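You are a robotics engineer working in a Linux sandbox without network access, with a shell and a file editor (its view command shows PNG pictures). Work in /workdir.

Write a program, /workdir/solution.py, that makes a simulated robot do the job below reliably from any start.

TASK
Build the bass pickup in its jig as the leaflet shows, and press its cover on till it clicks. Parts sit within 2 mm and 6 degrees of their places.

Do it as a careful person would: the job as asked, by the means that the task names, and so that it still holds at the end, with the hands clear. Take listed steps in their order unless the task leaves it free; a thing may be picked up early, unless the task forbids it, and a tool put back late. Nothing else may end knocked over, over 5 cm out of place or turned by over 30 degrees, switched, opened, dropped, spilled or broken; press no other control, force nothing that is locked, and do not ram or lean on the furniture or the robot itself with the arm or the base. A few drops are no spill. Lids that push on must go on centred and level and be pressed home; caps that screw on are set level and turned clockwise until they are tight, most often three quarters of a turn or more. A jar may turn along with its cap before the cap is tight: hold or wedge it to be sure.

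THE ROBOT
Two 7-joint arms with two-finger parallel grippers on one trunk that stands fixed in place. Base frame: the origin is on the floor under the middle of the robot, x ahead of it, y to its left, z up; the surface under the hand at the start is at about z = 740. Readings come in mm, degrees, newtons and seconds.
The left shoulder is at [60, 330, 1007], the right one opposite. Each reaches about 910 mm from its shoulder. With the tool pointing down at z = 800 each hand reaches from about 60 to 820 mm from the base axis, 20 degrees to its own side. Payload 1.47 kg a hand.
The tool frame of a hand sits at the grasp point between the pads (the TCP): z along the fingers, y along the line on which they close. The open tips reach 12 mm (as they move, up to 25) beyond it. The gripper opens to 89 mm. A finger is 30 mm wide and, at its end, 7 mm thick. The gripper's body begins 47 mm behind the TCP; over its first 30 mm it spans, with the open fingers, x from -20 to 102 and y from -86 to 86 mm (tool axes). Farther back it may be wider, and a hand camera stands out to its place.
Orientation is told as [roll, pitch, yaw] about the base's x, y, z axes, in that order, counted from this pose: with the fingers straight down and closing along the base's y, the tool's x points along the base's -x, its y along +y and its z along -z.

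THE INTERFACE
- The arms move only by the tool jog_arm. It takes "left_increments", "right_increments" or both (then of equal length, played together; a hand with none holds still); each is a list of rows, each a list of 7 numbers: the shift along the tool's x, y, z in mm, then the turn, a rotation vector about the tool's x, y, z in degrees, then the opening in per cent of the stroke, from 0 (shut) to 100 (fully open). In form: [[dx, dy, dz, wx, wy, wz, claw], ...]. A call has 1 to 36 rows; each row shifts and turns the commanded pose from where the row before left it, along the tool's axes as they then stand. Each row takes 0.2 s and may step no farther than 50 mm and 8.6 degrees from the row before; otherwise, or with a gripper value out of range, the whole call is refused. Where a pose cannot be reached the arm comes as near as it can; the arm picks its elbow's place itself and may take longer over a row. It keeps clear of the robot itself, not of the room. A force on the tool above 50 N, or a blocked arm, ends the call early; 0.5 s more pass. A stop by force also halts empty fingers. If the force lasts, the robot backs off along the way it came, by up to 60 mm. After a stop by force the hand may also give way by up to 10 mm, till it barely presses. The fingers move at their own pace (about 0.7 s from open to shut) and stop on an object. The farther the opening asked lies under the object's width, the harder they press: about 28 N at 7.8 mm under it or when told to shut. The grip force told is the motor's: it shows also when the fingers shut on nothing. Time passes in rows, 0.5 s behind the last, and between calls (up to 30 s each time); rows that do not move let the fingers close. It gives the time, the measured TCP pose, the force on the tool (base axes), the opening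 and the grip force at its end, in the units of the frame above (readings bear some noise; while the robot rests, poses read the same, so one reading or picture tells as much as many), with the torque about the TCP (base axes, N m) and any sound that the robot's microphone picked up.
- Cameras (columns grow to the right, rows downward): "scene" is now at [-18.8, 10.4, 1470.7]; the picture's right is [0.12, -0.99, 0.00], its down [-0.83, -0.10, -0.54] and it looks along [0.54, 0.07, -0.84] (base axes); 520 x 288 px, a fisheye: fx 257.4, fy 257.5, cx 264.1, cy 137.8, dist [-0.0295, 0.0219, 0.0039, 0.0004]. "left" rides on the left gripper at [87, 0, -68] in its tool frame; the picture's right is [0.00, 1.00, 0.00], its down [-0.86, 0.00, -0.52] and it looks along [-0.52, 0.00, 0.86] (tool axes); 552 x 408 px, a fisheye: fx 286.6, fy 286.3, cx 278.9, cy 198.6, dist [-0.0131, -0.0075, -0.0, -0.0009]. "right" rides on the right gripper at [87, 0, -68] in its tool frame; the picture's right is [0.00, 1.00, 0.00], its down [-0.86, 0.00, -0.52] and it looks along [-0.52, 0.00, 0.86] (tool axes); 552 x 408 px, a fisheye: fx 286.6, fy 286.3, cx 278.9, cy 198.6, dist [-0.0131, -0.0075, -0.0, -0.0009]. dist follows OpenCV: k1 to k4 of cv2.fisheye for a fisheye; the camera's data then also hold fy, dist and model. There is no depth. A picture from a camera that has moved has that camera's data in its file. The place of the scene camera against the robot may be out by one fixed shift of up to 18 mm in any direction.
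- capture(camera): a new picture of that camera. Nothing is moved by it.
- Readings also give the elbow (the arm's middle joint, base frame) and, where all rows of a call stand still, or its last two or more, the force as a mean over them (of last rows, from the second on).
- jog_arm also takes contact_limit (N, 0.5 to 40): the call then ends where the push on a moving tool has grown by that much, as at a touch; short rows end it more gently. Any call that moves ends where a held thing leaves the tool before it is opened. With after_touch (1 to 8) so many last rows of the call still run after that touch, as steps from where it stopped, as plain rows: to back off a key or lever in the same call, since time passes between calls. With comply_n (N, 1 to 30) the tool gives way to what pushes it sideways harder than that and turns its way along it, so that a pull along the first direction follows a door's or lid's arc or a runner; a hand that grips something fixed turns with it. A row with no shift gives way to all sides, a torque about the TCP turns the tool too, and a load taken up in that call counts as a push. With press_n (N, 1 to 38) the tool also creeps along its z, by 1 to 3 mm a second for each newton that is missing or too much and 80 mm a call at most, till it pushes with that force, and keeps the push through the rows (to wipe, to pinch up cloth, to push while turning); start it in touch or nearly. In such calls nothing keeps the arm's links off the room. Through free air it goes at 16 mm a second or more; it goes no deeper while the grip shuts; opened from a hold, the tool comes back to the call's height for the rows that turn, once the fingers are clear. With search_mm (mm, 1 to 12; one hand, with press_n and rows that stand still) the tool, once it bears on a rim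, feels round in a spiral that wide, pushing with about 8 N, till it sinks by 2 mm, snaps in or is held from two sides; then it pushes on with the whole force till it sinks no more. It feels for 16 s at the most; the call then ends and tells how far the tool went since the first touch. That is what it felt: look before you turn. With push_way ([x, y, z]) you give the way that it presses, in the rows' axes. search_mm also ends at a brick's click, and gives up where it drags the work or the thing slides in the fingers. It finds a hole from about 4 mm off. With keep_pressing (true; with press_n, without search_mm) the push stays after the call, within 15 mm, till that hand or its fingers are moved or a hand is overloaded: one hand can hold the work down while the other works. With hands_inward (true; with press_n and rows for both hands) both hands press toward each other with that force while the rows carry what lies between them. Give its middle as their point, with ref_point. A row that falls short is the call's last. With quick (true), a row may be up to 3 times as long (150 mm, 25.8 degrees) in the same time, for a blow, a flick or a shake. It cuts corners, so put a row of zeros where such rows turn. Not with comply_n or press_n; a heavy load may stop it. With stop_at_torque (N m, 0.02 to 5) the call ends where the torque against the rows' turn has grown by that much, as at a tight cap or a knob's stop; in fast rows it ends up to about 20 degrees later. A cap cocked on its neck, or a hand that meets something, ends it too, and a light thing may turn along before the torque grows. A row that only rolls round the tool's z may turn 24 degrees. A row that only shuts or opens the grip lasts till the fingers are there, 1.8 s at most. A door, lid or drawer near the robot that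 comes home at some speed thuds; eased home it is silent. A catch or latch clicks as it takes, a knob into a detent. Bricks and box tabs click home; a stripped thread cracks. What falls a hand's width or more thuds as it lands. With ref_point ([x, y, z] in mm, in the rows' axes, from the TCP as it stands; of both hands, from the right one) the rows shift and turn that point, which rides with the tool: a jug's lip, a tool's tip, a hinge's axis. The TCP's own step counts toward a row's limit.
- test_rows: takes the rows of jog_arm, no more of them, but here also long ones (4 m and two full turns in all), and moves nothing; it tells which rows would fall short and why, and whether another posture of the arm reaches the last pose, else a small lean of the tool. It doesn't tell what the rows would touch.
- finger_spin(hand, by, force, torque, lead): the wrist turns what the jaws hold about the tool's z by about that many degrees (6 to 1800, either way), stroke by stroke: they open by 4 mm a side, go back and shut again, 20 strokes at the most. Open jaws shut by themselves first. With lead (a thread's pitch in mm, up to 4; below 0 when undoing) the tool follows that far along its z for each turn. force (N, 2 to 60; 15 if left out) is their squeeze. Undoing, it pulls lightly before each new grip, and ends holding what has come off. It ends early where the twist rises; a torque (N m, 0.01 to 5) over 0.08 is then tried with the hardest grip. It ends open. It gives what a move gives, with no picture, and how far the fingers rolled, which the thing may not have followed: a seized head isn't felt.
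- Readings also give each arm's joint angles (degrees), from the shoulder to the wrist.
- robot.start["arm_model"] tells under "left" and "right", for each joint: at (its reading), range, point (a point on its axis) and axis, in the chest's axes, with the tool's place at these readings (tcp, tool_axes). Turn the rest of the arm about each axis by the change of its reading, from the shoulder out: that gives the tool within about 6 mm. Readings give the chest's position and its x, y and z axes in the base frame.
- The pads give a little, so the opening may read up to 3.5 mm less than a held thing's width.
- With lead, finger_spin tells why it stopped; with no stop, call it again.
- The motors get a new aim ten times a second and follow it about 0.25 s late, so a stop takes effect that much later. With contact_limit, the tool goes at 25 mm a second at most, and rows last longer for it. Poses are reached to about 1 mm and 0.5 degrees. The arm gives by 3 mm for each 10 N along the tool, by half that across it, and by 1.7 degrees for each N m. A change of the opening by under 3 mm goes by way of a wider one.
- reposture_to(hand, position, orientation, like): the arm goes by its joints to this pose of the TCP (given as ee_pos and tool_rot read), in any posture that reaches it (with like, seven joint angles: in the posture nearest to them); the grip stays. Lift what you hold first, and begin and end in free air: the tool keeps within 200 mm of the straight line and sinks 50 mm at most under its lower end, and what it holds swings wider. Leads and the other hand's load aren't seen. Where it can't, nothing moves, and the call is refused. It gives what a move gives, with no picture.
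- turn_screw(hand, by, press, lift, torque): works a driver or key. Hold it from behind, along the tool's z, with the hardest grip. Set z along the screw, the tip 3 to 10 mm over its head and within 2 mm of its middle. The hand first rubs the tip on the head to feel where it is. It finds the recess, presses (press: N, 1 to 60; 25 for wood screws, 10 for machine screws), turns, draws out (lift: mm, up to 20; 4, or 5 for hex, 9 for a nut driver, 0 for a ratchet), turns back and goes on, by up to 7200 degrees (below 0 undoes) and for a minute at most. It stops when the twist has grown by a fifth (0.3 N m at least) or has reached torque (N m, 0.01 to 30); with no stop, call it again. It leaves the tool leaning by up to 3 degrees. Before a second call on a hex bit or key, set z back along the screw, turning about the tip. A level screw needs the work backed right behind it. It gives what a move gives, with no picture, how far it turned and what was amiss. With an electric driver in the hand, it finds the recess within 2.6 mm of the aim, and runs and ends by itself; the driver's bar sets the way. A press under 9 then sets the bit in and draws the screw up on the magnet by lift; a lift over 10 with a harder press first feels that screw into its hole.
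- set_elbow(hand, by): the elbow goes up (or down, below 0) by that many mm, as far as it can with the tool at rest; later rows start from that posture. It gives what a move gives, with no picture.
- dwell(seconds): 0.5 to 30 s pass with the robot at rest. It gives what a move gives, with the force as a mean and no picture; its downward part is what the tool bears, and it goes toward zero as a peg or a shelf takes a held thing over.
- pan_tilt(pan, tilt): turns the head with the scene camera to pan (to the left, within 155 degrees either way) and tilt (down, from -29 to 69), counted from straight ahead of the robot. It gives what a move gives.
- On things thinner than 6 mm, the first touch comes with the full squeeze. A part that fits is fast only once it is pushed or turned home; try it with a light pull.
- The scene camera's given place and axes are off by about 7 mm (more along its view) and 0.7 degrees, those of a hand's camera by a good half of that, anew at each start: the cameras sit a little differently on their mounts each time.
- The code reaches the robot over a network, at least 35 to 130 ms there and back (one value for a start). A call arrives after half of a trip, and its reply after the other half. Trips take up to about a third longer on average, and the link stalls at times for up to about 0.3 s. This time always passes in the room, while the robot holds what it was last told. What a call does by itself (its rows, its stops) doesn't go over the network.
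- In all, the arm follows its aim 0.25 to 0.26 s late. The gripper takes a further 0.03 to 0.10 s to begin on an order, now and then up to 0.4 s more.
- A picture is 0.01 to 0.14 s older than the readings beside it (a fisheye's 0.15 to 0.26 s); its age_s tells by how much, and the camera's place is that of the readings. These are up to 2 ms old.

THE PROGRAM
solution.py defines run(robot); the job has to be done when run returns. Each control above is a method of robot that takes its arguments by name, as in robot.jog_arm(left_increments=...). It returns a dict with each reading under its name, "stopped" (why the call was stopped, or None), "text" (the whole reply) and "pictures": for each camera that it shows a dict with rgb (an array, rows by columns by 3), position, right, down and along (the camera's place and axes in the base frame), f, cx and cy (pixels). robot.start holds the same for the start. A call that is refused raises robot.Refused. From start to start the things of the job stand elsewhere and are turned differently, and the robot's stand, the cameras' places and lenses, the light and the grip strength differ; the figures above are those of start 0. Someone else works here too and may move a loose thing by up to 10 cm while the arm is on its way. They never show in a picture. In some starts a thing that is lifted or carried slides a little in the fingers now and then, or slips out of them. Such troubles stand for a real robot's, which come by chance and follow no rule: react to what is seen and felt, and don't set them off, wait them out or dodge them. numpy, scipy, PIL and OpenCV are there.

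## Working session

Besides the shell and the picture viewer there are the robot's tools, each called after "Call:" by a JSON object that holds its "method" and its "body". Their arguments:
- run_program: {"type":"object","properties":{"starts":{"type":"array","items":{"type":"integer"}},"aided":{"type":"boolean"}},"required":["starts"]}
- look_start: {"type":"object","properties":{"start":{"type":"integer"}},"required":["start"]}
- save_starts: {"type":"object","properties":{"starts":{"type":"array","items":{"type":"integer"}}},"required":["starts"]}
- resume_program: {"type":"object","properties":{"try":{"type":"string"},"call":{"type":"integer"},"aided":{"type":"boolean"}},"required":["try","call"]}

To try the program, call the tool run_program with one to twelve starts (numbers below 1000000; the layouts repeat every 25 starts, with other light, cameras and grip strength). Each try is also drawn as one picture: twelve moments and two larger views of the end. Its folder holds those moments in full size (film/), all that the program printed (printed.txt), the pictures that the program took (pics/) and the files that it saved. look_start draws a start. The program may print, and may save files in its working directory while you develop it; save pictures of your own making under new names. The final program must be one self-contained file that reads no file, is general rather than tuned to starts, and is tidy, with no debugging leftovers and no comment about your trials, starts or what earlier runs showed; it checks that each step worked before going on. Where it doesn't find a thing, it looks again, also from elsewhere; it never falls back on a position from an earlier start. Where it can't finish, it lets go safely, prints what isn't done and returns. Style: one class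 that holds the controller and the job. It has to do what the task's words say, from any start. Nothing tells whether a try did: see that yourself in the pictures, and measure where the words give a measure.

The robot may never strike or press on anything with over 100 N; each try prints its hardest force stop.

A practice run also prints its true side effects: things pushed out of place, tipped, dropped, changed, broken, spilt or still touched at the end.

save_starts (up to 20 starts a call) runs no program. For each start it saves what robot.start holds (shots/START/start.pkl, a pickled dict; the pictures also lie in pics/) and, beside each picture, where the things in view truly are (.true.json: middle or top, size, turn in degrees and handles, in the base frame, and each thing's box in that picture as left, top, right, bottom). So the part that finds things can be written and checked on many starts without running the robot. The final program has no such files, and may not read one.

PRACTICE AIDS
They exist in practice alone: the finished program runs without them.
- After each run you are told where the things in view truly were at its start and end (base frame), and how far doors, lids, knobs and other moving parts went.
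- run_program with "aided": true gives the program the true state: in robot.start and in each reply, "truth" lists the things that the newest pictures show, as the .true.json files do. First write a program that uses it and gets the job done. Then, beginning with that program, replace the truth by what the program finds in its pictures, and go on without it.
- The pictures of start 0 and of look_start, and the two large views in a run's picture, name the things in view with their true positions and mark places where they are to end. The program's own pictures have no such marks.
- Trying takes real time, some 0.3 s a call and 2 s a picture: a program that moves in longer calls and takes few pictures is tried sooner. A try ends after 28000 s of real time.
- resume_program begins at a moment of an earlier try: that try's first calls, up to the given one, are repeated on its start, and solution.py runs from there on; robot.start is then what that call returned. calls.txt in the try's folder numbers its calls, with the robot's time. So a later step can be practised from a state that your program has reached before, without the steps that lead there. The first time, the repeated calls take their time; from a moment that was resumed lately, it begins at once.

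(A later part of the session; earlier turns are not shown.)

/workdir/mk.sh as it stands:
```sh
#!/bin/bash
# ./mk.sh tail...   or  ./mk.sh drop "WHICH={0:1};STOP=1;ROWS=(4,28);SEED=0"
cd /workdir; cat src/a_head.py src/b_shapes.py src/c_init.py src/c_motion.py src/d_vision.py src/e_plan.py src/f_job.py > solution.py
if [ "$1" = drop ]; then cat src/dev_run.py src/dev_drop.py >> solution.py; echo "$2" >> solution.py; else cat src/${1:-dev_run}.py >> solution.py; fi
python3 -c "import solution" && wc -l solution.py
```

Call:
{"method": "run_program", "body": {"starts": [39,42,47,200,201,202,203,204,205,206,207,208], "aided": true}}

```text
start 39: the program ran to its end; ended at 758 s after 525 calls; force stops 0; side effects: none; picture: runs/046_start39/film.png
truly, at the start (base frame, mm): pickup baseplate middle [569.0, 89.0, 750.0], turned -110.0 degrees; ferrite bar middle [505.0, -44.0, 757.0], turned -81.0 degrees; wound coil middle [572.0, 223.0, 746.0], turned -121.0 degrees; wound coil middle [742.0, 132.0, 746.0], turned -20.0 degrees; pole piece middle [604.0, -131.0, 752.0], turned -6.0 degrees; pole piece middle [491.0, 61.0, 752.0], turned 86.0 degrees; pole piece middle [772.0, -154.0, 752.0], turned 121.0 degrees; pole piece middle [537.0, -332.0, 752.0], turned -151.0 degrees; pole piece middle [623.0, -328.0, 752.0], turned -179.0 degrees; pole piece middle [590.0, -315.0, 752.0], turned 102.0 degrees; pole piece middle [790.0, -321.0, 752.0], turned 75.0 degrees; pole piece middle [785.0, -121.0, 752.0], turned -60.0 degrees; pickup cover middle [540.0, -175.0, 750.0], turned -65.0 degrees; magnet rest middle [505.0, -44.0, 747.0], turned -81.0 degrees; pole holder middle [685.0, -230.0, 747.0], turned -90.0 degrees
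truly, at the end (base frame, mm): pickup baseplate middle [675.0, -39.0, 769.0], turned -90.0 degrees; ferrite bar middle [675.0, -39.0, 764.0], turned -90.0 degrees; wound coil middle [687.0, -39.0, 773.0], turned -90.0 degrees; wound coil middle [664.0, -39.0, 773.0], turned -90.0 degrees; pole piece middle [664.0, -30.0, 773.0], turned -29.0 degrees; pole piece middle [687.0, -11.0, 773.0], turned 64.0 degrees; pole piece middle [664.0, -68.0, 773.0], turned 79.0 degrees; pole piece middle [687.0, -68.0, 773.0], turned -11.0 degrees; pickup cover middle [675.0, -39.0, 773.0], turned 90.0 degrees; pole holder middle [685.0, -230.0, 747.0], turned -90.0 degrees
lean 8
The pickup is built and its cover has clicked.
built 13 robot time 757.6 real 750

start 42: the program ran to its end; ended at 890 s after 603 calls; force stops 0; side effects: none; picture: runs/046_start42/film.png
truly, at the start (base frame, mm): pickup baseplate middle [516.0, 258.0, 751.0], turned -51.0 degrees; ferrite bar middle [443.0, 45.0, 757.0], turned -85.0 degrees; wound coil middle [553.0, 0.0, 746.0], turned -98.0 degrees; wound coil middle [667.0, 179.0, 746.0], turned 10.0 degrees; pole piece middle [704.0, -106.0, 752.0], turned -112.0 degrees; pole piece middle [719.0, -164.0, 752.0], turned -31.0 degrees; pole piece middle [707.0, -15.0, 752.0], turned -128.0 degrees; pole piece middle [531.0, -234.0, 752.0], turned -121.0 degrees; pole piece middle [554.0, 157.0, 752.0], turned -81.0 degrees; pole piece middle [498.0, 50.0, 752.0], turned 42.0 degrees; pole piece middle [701.0, 49.0, 752.0], turned 171.0 degrees; pole piece middle [483.0, -70.0, 752.0], turned 14.0 degrees; pickup cover middle [516.0, -151.0, 750.0], turned -110.0 degrees; pole holder middle [635.0, -130.0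, 747.0], turned -90.0 degrees; magnet rest middle [443.0, 45.0, 747.0], turned -85.0 degrees
truly, at the end (base frame, mm): pickup baseplate middle [625.0, 60.0, 769.0], turned -90.0 degrees; wound coil middle [614.0, 60.0, 773.0], turned -90.0 degrees; wound coil middle [637.0, 61.0, 773.0], turned -91.0 degrees; pole piece middle [614.0, 32.0, 773.0], turned -160.0 degrees; pole piece middle [637.0, 51.0, 773.0], turned -58.0 degrees; pole piece middle [637.0, 32.0, 773.0], turned -125.0 degrees; pole piece middle [614.0, 89.0, 773.0], turned -101.0 degrees; pole piece middle [614.0, 70.0, 773.0], turned -164.0 degrees; pole piece middle [637.0, 70.0, 773.0], turned 18.0 degrees; pole piece middle [614.0, 51.0, 773.0], turned -147.0 degrees; pole piece middle [637.0, 89.0, 773.0], turned 22.0 degrees; pickup cover middle [625.0, 60.0, 773.0], turned -90.0 degrees; tuning machine middle [705.0, -574.0, 758.0], turned -90.0 degrees
lean 22
Setback: the coil is no longer where it was
The pickup is built and its cover has clicked.
built 13 robot time 889.5 real 869

start 47: the program ran to its end; ended at 880 s after 602 calls; force stops 0; side effects: none; picture: runs/046_start47/film.png
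truly, at the start (base frame, mm): pickup baseplate middle [741.0, 119.0, 750.0], turned 144.0 degrees; ferrite bar middle [526.0, 2.0, 757.0], turned -106.0 degrees; wound coil middle [533.0, 160.0, 746.0], turned 3.0 degrees; wound coil middle [781.0, -88.0, 746.0], turned -91.0 degrees; pole piece middle [616.0, -223.0, 752.0], turned 22.0 degrees; pole piece middle [663.0, 100.0, 752.0], turned 104.0 degrees; pole piece middle [604.0, -382.0, 752.0], turned 171.0 degrees; pole piece middle [508.0, -78.0, 752.0], turned 4.0 degrees; pole piece middle [756.0, -261.0, 752.0], turned 29.0 degrees; pole piece middle [595.0, -118.0, 752.0], turned -176.0 degrees; pole piece middle [724.0, -349.0, 752.0], turned 162.0 degrees; pole piece middle [555.0, -101.0, 752.0], turned 91.0 degrees; pickup cover middle [530.0, -239.0, 750.0], turned -142.0 degrees; magnet rest middle [526.0, 2.0, 747.0], turned -106.0 degrees; pole holder middle [685.0, -230.0, 747.0], turned -90.0 degrees
truly, at the end (base frame, mm): pickup baseplate middle [675.0, -39.0, 769.0], turned 90.0 degrees; ferrite bar middle [675.0, -40.0, 764.0], turned -90.0 degrees; wound coil middle [687.0, -39.0, 773.0], turned 90.0 degrees; wound coil middle [664.0, -40.0, 773.0], turned -89.0 degrees; pole piece middle [664.0, -49.0, 773.0], turned 44.0 degrees; pole piece middle [664.0, -68.0, 773.0], turned 112.0 degrees; pole piece middle [663.0, -30.0, 773.0], turned -164.0 degrees; pole piece middle [686.0, -11.0, 773.0], turned -5.0 degrees; pole piece middle [687.0, -68.0, 773.0], turned 9.0 degrees; pole piece middle [663.0, -11.0, 773.0], turned -165.0 degrees; pole piece middle [687.0, -49.0, 773.0], turned -158.0 degrees; pole piece middle [686.0, -30.0, 773.0], turned 85.0 degrees; pickup cover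 middle [675.0, -39.0, 773.0], turned -90.0 degrees; pole holder middle [685.0, -230.0, 747.0], turned -90.0 degrees
lean 15
Setback: the coil is no longer where it was
The pickup is built and its cover has clicked.
built 13 robot time 879.6 real 888

start 200: the program ran to its end; ended at 844 s after 570 calls; force stops 0; side effects: none; picture: runs/046_start200/film.png
truly, at the start (base frame, mm): pickup baseplate middle [588.0, 238.0, 750.0], turned -102.0 degrees; ferrite bar middle [541.0, 103.0, 757.0], turned -97.0 degrees; wound coil middle [603.0, 36.0, 746.0], turned -95.0 degrees; wound coil middle [699.0, 322.0, 746.0], turned 147.0 degrees; pole piece middle [491.0, 215.0, 752.0], turned 129.0 degrees; pole piece middle [683.0, 192.0, 752.0], turned 156.0 degrees; pole piece middle [575.0, -75.0, 752.0], turned 37.0 degrees; pole piece middle [759.0, 115.0, 752.0], turned -86.0 degrees; pole piece middle [503.0, -90.0, 752.0], turned 81.0 degrees; pole piece middle [671.0, 261.0, 752.0], turned 5.0 degrees; pole piece middle [558.0, -3.0, 752.0], turned 38.0 degrees; pole piece middle [592.0, 159.0, 752.0], turned 63.0 degrees; pickup cover middle [531.0, -176.0, 750.0], turned 173.0 degrees; magnet rest middle [541.0, 103.0, 747.0], turned -97.0 degrees; pole holder middle [685.0, -130.0, 747.0], turned -90.0 degrees
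truly, at the end (base frame, mm): pole piece middle [687.0, 88.0, 773.0], turned 132.0 degrees; pole piece middle [687.0, 31.0, 773.0], turned 146.0 degrees; pole piece middle [663.0, 69.0, 773.0], turned 54.0 degrees; pole piece middle [687.0, 50.0, 773.0], turned -65.0 degrees; pole piece middle [687.0, 69.0, 773.0], turned 106.0 degrees; pole piece middle [663.0, 31.0, 773.0], turned -13.0 degrees; pole piece middle [663.0, 89.0, 773.0], turned 52.0 degrees; pole piece middle [663.0, 51.0, 773.0], turned 51.0 degrees; pickup cover middle [675.0, 60.0, 773.0], turned 90.0 degrees; magnet rest middle [541.0, 103.0, 747.0], turned -96.0 degrees
lean 8
The pickup is built and its cover has clicked.
built 13 robot time 843.9 real 844

start 201: the program ran to its end; ended at 785 s after 547 calls; force stops 0; side effects: none; picture: runs/046_start201/film.png
truly, at the start (base frame, mm): pickup baseplate middle [536.0, 199.0, 750.0], turned -108.0 degrees; ferrite bar middle [515.0, -15.0, 757.0], turned -90.0 degrees; wound coil middle [599.0, 104.0, 746.0], turned 18.0 degrees; wound coil middle [702.0, 105.0, 746.0], turned -91.0 degrees; pole piece middle [691.0, -394.0, 752.0], turned -159.0 degrees; pole piece middle [726.0, -375.0, 752.0], turned -150.0 degrees; pole piece middle [766.0, -276.0, 752.0], turned 74.0 degrees; pole piece middle [606.0, -268.0, 752.0], turned -78.0 degrees; pole piece middle [600.0, 43.0, 752.0], turned 117.0 degrees; pole piece middle [766.0, -186.0, 752.0], turned -128.0 degrees; pole piece middle [747.0, -72.0, 752.0], turned -82.0 degrees; pole piece middle [505.0, -360.0, 752.0], turned -45.0 degrees; pickup cover middle [515.0, -147.0, 750.0], turned -14.0 degrees; magnet rest middle [515.0, -15.0, 747.0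], turned -90.0 degrees; pole holder middle [685.0, -230.0, 747.0], turned -90.0 degrees
truly, at the end (base frame, mm): pickup baseplate middle [676.0, -40.0, 769.0], turned 90.0 degrees; ferrite bar middle [675.0, -39.0, 764.0], turned -90.0 degrees; wound coil middle [687.0, -39.0, 773.0], turned 90.0 degrees; wound coil middle [664.0, -40.0, 773.0], turned -90.0 degrees; pole piece middle [664.0, -11.0, 773.0], turned -52.0 degrees; pole piece middle [687.0, -68.0, 773.0], turned 155.0 degrees; pole piece middle [687.0, -30.0, 773.0], turned -120.0 degrees; pole piece middle [664.0, -68.0, 773.0], turned -58.0 degrees; pickup cover middle [676.0, -40.0, 773.0], turned 90.0 degrees; pole holder middle [685.0, -230.0, 747.0], turned -90.0 degrees
lean 8
The pickup is built and its cover has clicked.
built 13 robot time 785.0 real 772

start 202: the program ran to its end; ended at 1157 s after 764 calls; force stops 0; side effects: none; picture: runs/046_start202/film.png
truly, at the start (base frame, mm): pickup baseplate middle [446.0, 225.0, 751.0], turned -139.0 degrees; ferrite bar middle [459.0, 71.0, 757.0], turned -105.0 degrees; wound coil middle [621.0, 312.0, 746.0], turned 33.0 degrees; wound coil middle [636.0, 205.0, 746.0], turned 55.0 degrees; pole piece middle [509.0, -151.0, 752.0], turned -92.0 degrees; pole piece middle [421.0, -22.0, 752.0], turned 12.0 degrees; pole piece middle [642.0, -77.0, 752.0], turned 169.0 degrees; pole piece middle [675.0, 88.0, 752.0], turned 153.0 degrees; pole piece middle [366.0, 147.0, 752.0], turned -79.0 degrees; pole piece middle [749.0, -172.0, 752.0], turned -42.0 degrees; pole piece middle [457.0, -48.0, 752.0], turned 25.0 degrees; pole piece middle [616.0, -239.0, 752.0], turned 37.0 degrees; pickup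 cover middle [416.0, -166.0, 750.0], turned -46.0 degrees; magnet rest middle [459.0, 71.0, 747.0], turned -105.0 degrees; pole holder middle [585.0, -130.0, 747.0], turned -90.0 degrees
truly, at the end (base frame, mm): pickup baseplate middle [575.0, 61.0, 769.0], turned 90.0 degrees; wound coil middle [587.0, 61.0, 773.0], turned -90.0 degrees; wound coil middle [564.0, 61.0, 773.0], turned -90.0 degrees; pole piece middle [564.0, 71.0, 773.0], turned -82.0 degrees; pole piece middle [587.0, 32.0, 773.0], turned 26.0 degrees; pole piece middle [564.0, 32.0, 773.0], turned 108.0 degrees; pole piece middle [587.0, 51.0, 773.0], turned -151.0 degrees; pole piece middle [586.0, 89.0, 773.0], turned -79.0 degrees; pole piece middle [587.0, 70.0, 773.0], turned 3.0 degrees; pole piece middle [564.0, 89.0, 773.0], turned 47.0 degrees; pickup cover middle [575.0, 61.0, 773.0], turned 90.0 degrees; tuning machine middle [655.0, -574.0, 758.0], turned -90.0 degrees; tuning machine middle [656.0, -636.0, 758.0], turned -90.0 degrees; pole holder middle [585.0, -130.0, 747.0], turned -90.0 degrees; magnet rest middle [459.0, 71.0, 747.0], turned -105.0 degrees
lean 30
Setback: the baseplate does not sit in its seat
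Setback: the bar cannot be seated as it is held
The pickup is built and its cover has clicked.
built 13 robot time 1157.3 real 1098

start 203: the program ran to its end; ended at 1352 s after 877 calls; force stops 0; side effects: none; picture: runs/046_start203/film.png
truly, at the start (base frame, mm): pickup baseplate middle [518.0, 202.0, 750.0], turned 65.0 degrees; ferrite bar middle [441.0, 34.0, 757.0], turned -95.0 degrees; wound coil middle [661.0, 234.0, 746.0], turned 36.0 degrees; wound coil middle [651.0, 141.0, 746.0], turned 168.0 degrees; pole piece middle [506.0, 6.0, 752.0], turned 168.0 degrees; pole piece middle [474.0, -198.0, 752.0], turned 3.0 degrees; pole piece middle [582.0, -362.0, 752.0], turned -102.0 degrees; pole piece middle [697.0, -75.0, 752.0], turned -63.0 degrees; pole piece middle [569.0, -188.0, 752.0], turned -179.0 degrees; pole piece middle [543.0, 122.0, 752.0], turned 62.0 degrees; pole piece middle [524.0, -185.0, 752.0], turned -74.0 degrees; pickup cover middle [502.0, -103.0, 750.0], turned -126.0 degrees; magnet rest middle [441.0, 34.0, 747.0], turned -95.0 degrees; pole holder middle [635.0, -180.0, 747.0], turned -90.0 degrees
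truly, at the end (base frame, mm): pickup baseplate middle [625.0, 11.0, 769.0], turned -90.0 degrees; wound coil middle [613.0, 11.0, 773.0], turned -90.0 degrees; wound coil middle [636.0, 11.0, 773.0], turned 90.0 degrees; pole piece middle [637.0, -18.0, 773.0], turned -168.0 degrees; pole piece middle [636.0, 39.0, 773.0], turned 18.0 degrees; pole piece middle [613.0, -17.0, 773.0], turned -73.0 degrees; pole piece middle [636.0, 21.0, 773.0], turned -48.0 degrees; pole piece middle [613.0, 2.0, 773.0], turned -162.0 degrees; pole piece middle [613.0, 20.0, 773.0], turned 38.0 degrees; pole piece middle [614.0, 39.0, 773.0], turned -55.0 degrees; pickup cover middle [625.0, 11.0, 773.0], turned -90.0 degrees; pole holder middle [635.0, -180.0, 747.0], turned -90.0 degrees
lean 30
Setback: the pole slipped out of the fingers
The pickup is built and its cover has clicked.
built 13 robot time 1352.4 real 1384

start 204: the program ran to its end; ended at 900 s after 593 calls; force stops 0; side effects: none; picture: runs/046_start204/film.png
truly, at the start (base frame, mm): pickup baseplate middle [508.0, 157.0, 751.0], turned -170.0 degrees; ferrite bar middle [517.0, -23.0, 757.0], turned -96.0 degrees; wound coil middle [617.0, 221.0, 746.0], turned 131.0 degrees; wound coil middle [740.0, 186.0, 746.0], turned -146.0 degrees; pole piece middle [587.0, 18.0, 752.0], turned 63.0 degrees; pole piece middle [592.0, 111.0, 752.0], turned -75.0 degrees; pole piece middle [602.0, -303.0, 752.0], turned -123.0 degrees; pole piece middle [632.0, -303.0, 752.0], turned 95.0 degrees; pole piece middle [496.0, 67.0, 752.0], turned 124.0 degrees; pole piece middle [582.0, -264.0, 752.0], turned 27.0 degrees; pole piece middle [521.0, -222.0, 752.0], turned -114.0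 degrees; pole piece middle [451.0, -79.0, 752.0], turned 68.0 degrees; pickup cover middle [570.0, -142.0, 750.0], turned -143.0 degrees; magnet rest middle [517.0, -23.0, 747.0], turned -96.0 degrees; pole holder middle [685.0, -180.0, 747.0], turned -90.0 degrees
truly, at the end (base frame, mm): pickup baseplate middle [675.0, 10.0, 769.0], turned 90.0 degrees; wound coil middle [686.0, 10.0, 773.0], turned 90.0 degrees; wound coil middle [664.0, 11.0, 773.0], turned 89.0 degrees; pole piece middle [664.0, 1.0, 773.0], turned 54.0 degrees; pole piece middle [663.0, -18.0, 773.0], turned -95.0 degrees; pole piece middle [686.0, -18.0, 773.0], turned 124.0 degrees; pole piece middle [687.0, 20.0, 773.0], turned 118.0 degrees; pole piece middle [664.0, 20.0, 773.0], turned 56.0 degrees; pole piece middle [686.0, 1.0, 773.0], turned -92.0 degrees; pole piece middle [687.0, 39.0, 773.0], turned 73.0 degrees; pickup cover middle [675.0, 10.0, 773.0], turned -90.0 degrees
lean 22
Setback: the bar slipped out of the fingers
The pickup is built and its cover has clicked.
built 13 robot time 899.7 real 925

start 205: the program ran to its end; ended at 918 s after 620 calls; force stops 0; side effects: none; picture: runs/046_start205/film.png
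truly, at the start (base frame, mm): pickup baseplate middle [461.0, 280.0, 750.0], turned 66.0 degrees; ferrite bar middle [464.0, 36.0, 757.0], turned -89.0 degrees; wound coil middle [546.0, 7.0, 746.0], turned 101.0 degrees; wound coil middle [515.0, 171.0, 746.0], turned 153.0 degrees; pole piece middle [551.0, -90.0, 752.0], turned 75.0 degrees; pole piece middle [444.0, -73.0, 752.0], turned -171.0 degrees; pole piece middle [531.0, -118.0, 752.0], turned -20.0 degrees; pole piece middle [615.0, -241.0, 752.0], turned -62.0 degrees; pole piece middle [505.0, 115.0, 752.0], turned 55.0 degrees; pole piece middle [742.0, -193.0, 752.0], turned 35.0 degrees; pole piece middle [706.0, -99.0, 752.0], turned 30.0 degrees; pole piece middle [670.0, -227.0, 752.0], turned 21.0 degrees; pickup cover middle [542.0, -229.0, 750.0], turned -93.0 degrees; magnet rest middle [464.0, 36.0, 747.0], turned -89.0 degrees; pole holder middle [635.0, -130.0, 747.0], turned -90.0 degrees
truly, at the end (base frame, mm): pickup baseplate middle [625.0, 60.0, 769.0], turned -90.0 degrees; ferrite bar middle [625.0, 60.0, 764.0], turned -90.0 degrees; wound coil middle [614.0, 60.0, 773.0], turned 89.0 degrees; wound coil middle [636.0, 61.0, 773.0], turned -90.0 degrees; pole piece middle [613.0, 70.0, 773.0], turned 74.0 degrees; pole piece middle [637.0, 89.0, 773.0], turned -171.0 degrees; pole piece middle [614.0, 89.0, 773.0], turned -27.0 degrees; pole piece middle [613.0, 51.0, 773.0], turned -48.0 degrees; pole piece middle [636.0, 70.0, 773.0], turned 39.0 degrees; pole piece middle [636.0, 51.0, 773.0], turned -15.0 degrees; pole piece middle [636.0, 32.0, 773.0], turned 36.0 degrees; pole piece middle [613.0, 31.0, 773.0], turned 39.0 degrees; pickup cover middle [625.0,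 60.0, 773.0], turned -90.0 degrees; tuning machine middle [705.0, -574.0, 758.0], turned -90.0 degrees
lean 30
The pickup is built and its cover has clicked.
built 13 robot time 918.4 real 894

start 206: the program ran to its end; ended at 804 s after 533 calls; force stops 0; side effects: none; picture: runs/046_start206/film.png
truly, at the start (base frame, mm): pickup baseplate middle [615.0, 140.0, 751.0], turned -7.0 degrees; ferrite bar middle [508.0, 78.0, 757.0], turned -109.0 degrees; wound coil middle [433.0, -33.0, 746.0], turned 90.0 degrees; wound coil middle [478.0, 182.0, 746.0], turned -157.0 degrees; pole piece middle [732.0, -7.0, 752.0], turned -39.0 degrees; pole piece middle [728.0, -163.0, 752.0], turned -136.0 degrees; pole piece middle [741.0, -55.0, 752.0], turned -85.0 degrees; pole piece middle [541.0, -60.0, 752.0], turned -109.0 degrees; pole piece middle [733.0, 31.0, 752.0], turned -101.0 degrees; pole piece middle [738.0, -117.0, 752.0], turned -11.0 degrees; pole piece middle [740.0, -316.0, 752.0], turned -132.0 degrees; pickup cover middle [520.0, -129.0, 750.0], turned -158.0 degrees; pole holder middle [635.0, -180.0, 747.0], turned -90.0 degrees; magnet rest middle [508.0, 78.0, 747.0], turned -109.0 degrees
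truly, at the end (base frame, mm): wound coil middle [613.0, 11.0, 773.0], turned -90.0 degrees; pole piece middle [613.0, 39.0, 773.0], turned -79.0 degrees; pole piece middle [636.0, -18.0, 773.0], turned 167.0 degrees; pole piece middle [636.0, 39.0, 773.0], turned -127.0 degrees; pole piece middle [636.0, 1.0, 773.0], turned -103.0 degrees; pole piece middle [613.0, 20.0, 773.0], turned -62.0 degrees; pole piece middle [613.0, 1.0, 773.0], turned -73.0 degrees; pole piece middle [613.0, -18.0, 773.0], turned -1.0 degrees; pole piece middle [636.0, 20.0, 773.0], turned -98.0 degrees; pickup cover middle [625.0, 10.0, 773.0], turned 90.0 degrees; pole holder middle [635.0, -180.0, 747.0], turned -90.0 degrees; magnet rest middle [508.0, 78.0, 747.0], turned -109.0 degrees
lean 15
The pickup is built and its cover has clicked.
built 13 robot time 804.1 real 786

start 207: the program ran to its end; ended at 1291 s after 833 calls; force stops 0; side effects: none; picture: runs/046_start207/film.png
truly, at the start (base frame, mm): pickup baseplate middle [421.0, 377.0, 750.0], turned 120.0 degrees; ferrite bar middle [471.0, 85.0, 757.0], turned -83.0 degrees; wound coil middle [536.0, 277.0, 746.0], turned 161.0 degrees; wound coil middle [455.0, 222.0, 746.0], turned 100.0 degrees; pole piece middle [469.0, -29.0, 752.0], turned 4.0 degrees; pole piece middle [547.0, 23.0, 752.0], turned -122.0 degrees; pole piece middle [662.0, -146.0, 752.0], turned -28.0 degrees; pole piece middle [641.0, -230.0, 752.0], turned 33.0 degrees; pole piece middle [502.0, -120.0, 752.0], turned 23.0 degrees; pole piece middle [399.0, 36.0, 752.0], turned -151.0 degrees; pole piece middle [661.0, -38.0, 752.0], turned -101.0 degrees; pickup cover middle [428.0, -178.0, 750.0],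 turned 84.0 degrees; magnet rest middle [471.0, 85.0, 747.0], turned -83.0 degrees; pole holder middle [585.0, -80.0, 747.0], turned -90.0 degrees; leaflet middle [802.0, 101.0, 873.0], turned -94.0 degrees
truly, at the end (base frame, mm): pickup baseplate middle [575.0, 110.0, 769.0], turned 90.0 degrees; wound coil middle [563.0, 111.0, 773.0], turned 90.0 degrees; wound coil middle [586.0, 110.0, 773.0], turned 90.0 degrees; pole piece middle [586.0, 81.0, 773.0], turned 20.0 degrees; pole piece middle [563.0, 120.0, 773.0], turned -57.0 degrees; pole piece middle [586.0, 119.0, 773.0], turned -4.0 degrees; pole piece middle [563.0, 101.0, 773.0], turned 56.0 degrees; pole piece middle [563.0, 82.0, 773.0], turned -103.0 degrees; pole piece middle [564.0, 139.0, 773.0], turned 58.0 degrees; pole piece middle [586.0, 138.0, 773.0], turned -118.0 degrees; pole piece middle [586.0, 100.0, 773.0], turned -111.0 degrees; pickup cover middle [575.0, 110.0, 773.0], turned 90.0 degrees; tuning machine middle [655.0, -524.0, 758.0], turned -90.0 degrees; tuning machine middle [655.0, -586.0, 758.0], turned -90.0 degrees; magnet rest middle [471.0, 85.0, 747.0], turned -83.0 degrees; tuning machine middle [737.0, -524.0, 758.0], turned -90.0 degrees
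lean 30
The pickup is built and its cover has clicked.
built 13 robot time 1290.8 real 1359

start 208: the program ran to its end; ended at 798 s after 563 calls; force stops 0; side effects: none; picture: runs/046_start208/film.png
truly, at the start (base frame, mm): pickup baseplate middle [555.0, 264.0, 750.0], turned -83.0 degrees; ferrite bar middle [535.0, -11.0, 757.0], turned -63.0 degrees; wound coil middle [649.0, 157.0, 746.0], turned 67.0 degrees; wound coil middle [501.0, 129.0, 746.0], turned -83.0 degrees; pole piece middle [548.0, -309.0, 752.0], turned -95.0 degrees; pole piece middle [607.0, -107.0, 752.0], turned 53.0 degrees; pole piece middle [464.0, -25.0, 752.0], turned 9.0 degrees; pole piece middle [562.0, 62.0, 752.0], turned 9.0 degrees; pole piece middle [753.0, -120.0, 752.0], turned 107.0 degrees; pole piece middle [764.0, 128.0, 752.0], turned 9.0 degrees; pole piece middle [556.0, 105.0, 752.0], turned 79.0 degrees; pole piece middle [669.0, -329.0, 752.0], turned -74.0 degrees; pickup cover middle [519.0, -158.0, 750.0], turned -92.0 degrees; magnet rest middle [535.0, -11.0, 747.0], turned -63.0 degrees; pole holder middle [685.0, -180.0, 747.0], turned -90.0 degrees
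truly, at the end (base frame, mm): pickup baseplate middle [675.0, 10.0, 769.0], turned -90.0 degrees; wound coil middle [663.0, 10.0, 773.0], turned -91.0 degrees; wound coil middle [686.0, 11.0, 773.0], turned -90.0 degrees; pole piece middle [687.0, -18.0, 773.0], turned -79.0 degrees; pole piece middle [664.0, 1.0, 773.0], turned 56.0 degrees; pole piece middle [686.0, 39.0, 773.0], turned 26.0 degrees; pole piece middle [664.0, 20.0, 773.0], turned -8.0 degrees; pole piece middle [686.0, 1.0, 773.0], turned 70.0 degrees; pole piece middle [687.0, 20.0, 773.0], turned 5.0 degrees; pole piece middle [664.0, 39.0, 773.0], turned 63.0 degrees; pickup cover middle [675.0, 10.0, 773.0], turned -90.0 degrees
lean 8
Setback: the coil is no longer where it was
The pickup is built and its cover has clicked.
built 13 robot time 797.9 real 791
```

```bash
cd /workdir; python3 lg.py 046 | cut -c1-600
```

```text
== 046_start200 push_home SEATED drag new coil(572,45,746,-95,0) SEATED put_down new piece(517,-1,752,-56,0) put_down new piece(537,-46,752,126,0) SEATED
== 046_start201 push_home SEATED put_down new piece(576,7,752,138,0) put_down new piece(555,65,752,-98,0) SEATED
== 046_start202 290 !the baseplate does not sit in its seat found baseplate(575,59,760,0,2,90) SEATED 497 !the bar cannot be seated as it is held put_down new bar(455,-90,743,157,0) push_home SEATED put_down new piece(396,16,752,-12,0) put_down new piece(415,-60,752,-176,0) SEATED
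== 046_start203 push_home SEATED put_down new piece(505,57,752,-33,0) put_down new piece(506,100,752,10,0) SEATED new piece(522,100,745,86,90) 577 !the pole slipped out of the fingers found fallen pole(522,100,740,0,0,175) put_down new piece(505,70,745,22,90) found fallen pole(506,68,740,0,0,111) put_down new piece(636,1,773,-161,180) SEATED
== 046_start204 new bar(514,-22,757,-73,0) 199 !the bar slipped out of the fingers found bar(514,-22,754,0,0,106) push_home SEATED put_down new piece(556,55,752,140,0) put_down new piece(576,-20,752,-108,0) SEATED
== 046_start205 new bar(625,59,765,-90,3) push_home SEATED drag new coil(515,8,746,100,0) SEATED put_down new piece(505,-59,752,-5,0) put_down new piece(526,76,752,60,0) SEATED
== 046_start206 push_home SEATED put_down new piece(740,-319,752,-133,1) put_down new piece(507,-48,752,-102,0) SEATED
== 046_start207 push_home SEATED put_down new piece(436,4,752,-28,0) put_down new piece(454,-70,752,-119,0) SEATED drag new piece(640,93,746,-93,97) found fallen pole(640,93,741,0,0,173) put_down new piece(455,6,745,-89,90) found fallen pole(456,5,741,0,-5,0) put_down new piece(562,83,773,-103,180) SEATED
== 046_start208 push_home SEATED new coil(549,182,746,-90,0) 242 !the coil is no longer where it was SEATED put_down new piece(514,69,752,9,0) put_down new piece(515,114,752,76,0) SEATED
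== 046_start39 push_home SEATED put_down new piece(555,4,752,45,0) put_down new piece(576,-40,752,-15,0) SEATED
== 046_start42 push_home SEATED new coil(687,259,746,7,0) 245 !the coil is no longer where it was SEATED drag new coil(523,1,746,-98,0) SEATED put_down new piece(506,89,752,-46,0) put_down new piece(526,-59,752,-128,0) SEATED
== 046_start47 push_home SEATED new coil(570,229,746,12,0) 245 !the coil is no longer where it was SEATED drag new coil(752,-138,746,-91,0) SEATED put_down new piece(576,-39,752,14,0) put_down new piece(555,97,752,-153,0) SEATED
```

```bash
cd /workdir; rm -rf src_v7; cp -r src src_v7; cat src/dev_drop.py; ./mk.sh drop "WHICH={0:1,1:1,2:1,3:1};STOP=4;ROWS=(4,28);SEED=11"
```

```text
import os
class Drop(Dev):
    """opens the fingers in mid-carry"""
    def __init__(s,robot,which,stop):
        super().__init__(robot);s.which=dict(which);s.stop=stop;s.left=None;s.blind=False
        s.rng=np.random.default_rng(int(abs(robot.start['left_ee_pos'][0]*1000+robot.start['right_ee_pos'][1]*77+robot.start['pictures']['scene']['position'][0]*1e4))+SEED)
    def take(s,plan):
        s.left=None;super().take(plan);n=len(s.built)
        if s.which.get(n,0)>0 and 'fallen' not in plan.item.kind: s.which[n]-=1;s.left=int(s.rng.integers(*ROWS))
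    def find_stray(s,kind):
        r=super().find_stray(kind);s.blind=not r;return r
    def step(s):
        if len(s.built)>=s.stop or s.tries>9 or s.blind: raise KeyboardInterrupt
        super().step()
    def call(s,control,**k):
        if control=='jog_arm' and s.load and s.left is not None and s.claw[s.load.hand]==0:
            key=s.load.hand+'_increments';rows=k[key]
            if 'contact_limit' in k: s.left=0
            if s.left<len(rows):
                w=(grip_width(s.load.kind,s.load.pose)+5)/.885;i=s.left;s.left=None;z=[0.]*6
                rows=rows[:i]+[r[:6]+[w] for r in (rows[i:i+2]*('contact_limit' not in k)+[z]*3)[:3]]
                super().call(control,**{key:rows[:36]});h=s.load.hand;load,s.load=s.load,None
                s.say('  ~~ INJECT',load.kind,'row',i,s.pose(h)[:3,3])
                o=super().call(control,**{key:[[0,0,-8,0,0,0,w]]+[z+[0]]*5});s.load=load;o['stopped']='injected';return o
            s.left-=len(rows)
        return super().call(control,**k)
def run(robot):
    b=Drop(robot,WHICH,STOP);t=time.time()
    try: b.run()
    except KeyboardInterrupt: pass
    except Exception as e:
        b.say(traceback.format_exc());print('EXC',repr(e))
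    print('built',len(b.built),'robot time',b.readings['time'],'real',round(time.time()-t))
    pickle.dump((b.shots,b.fits,b.mount,b.jig,b.strays),open('shots.pkl','wb'))
1515 solution.py
```

```bash
cd /workdir; ./mk.sh drop "WHICH={0:1,1:1,3:1,7:1,12:1};STOP=14;ROWS=(4,28);SEED=11"
```

```text
1515 solution.py
```

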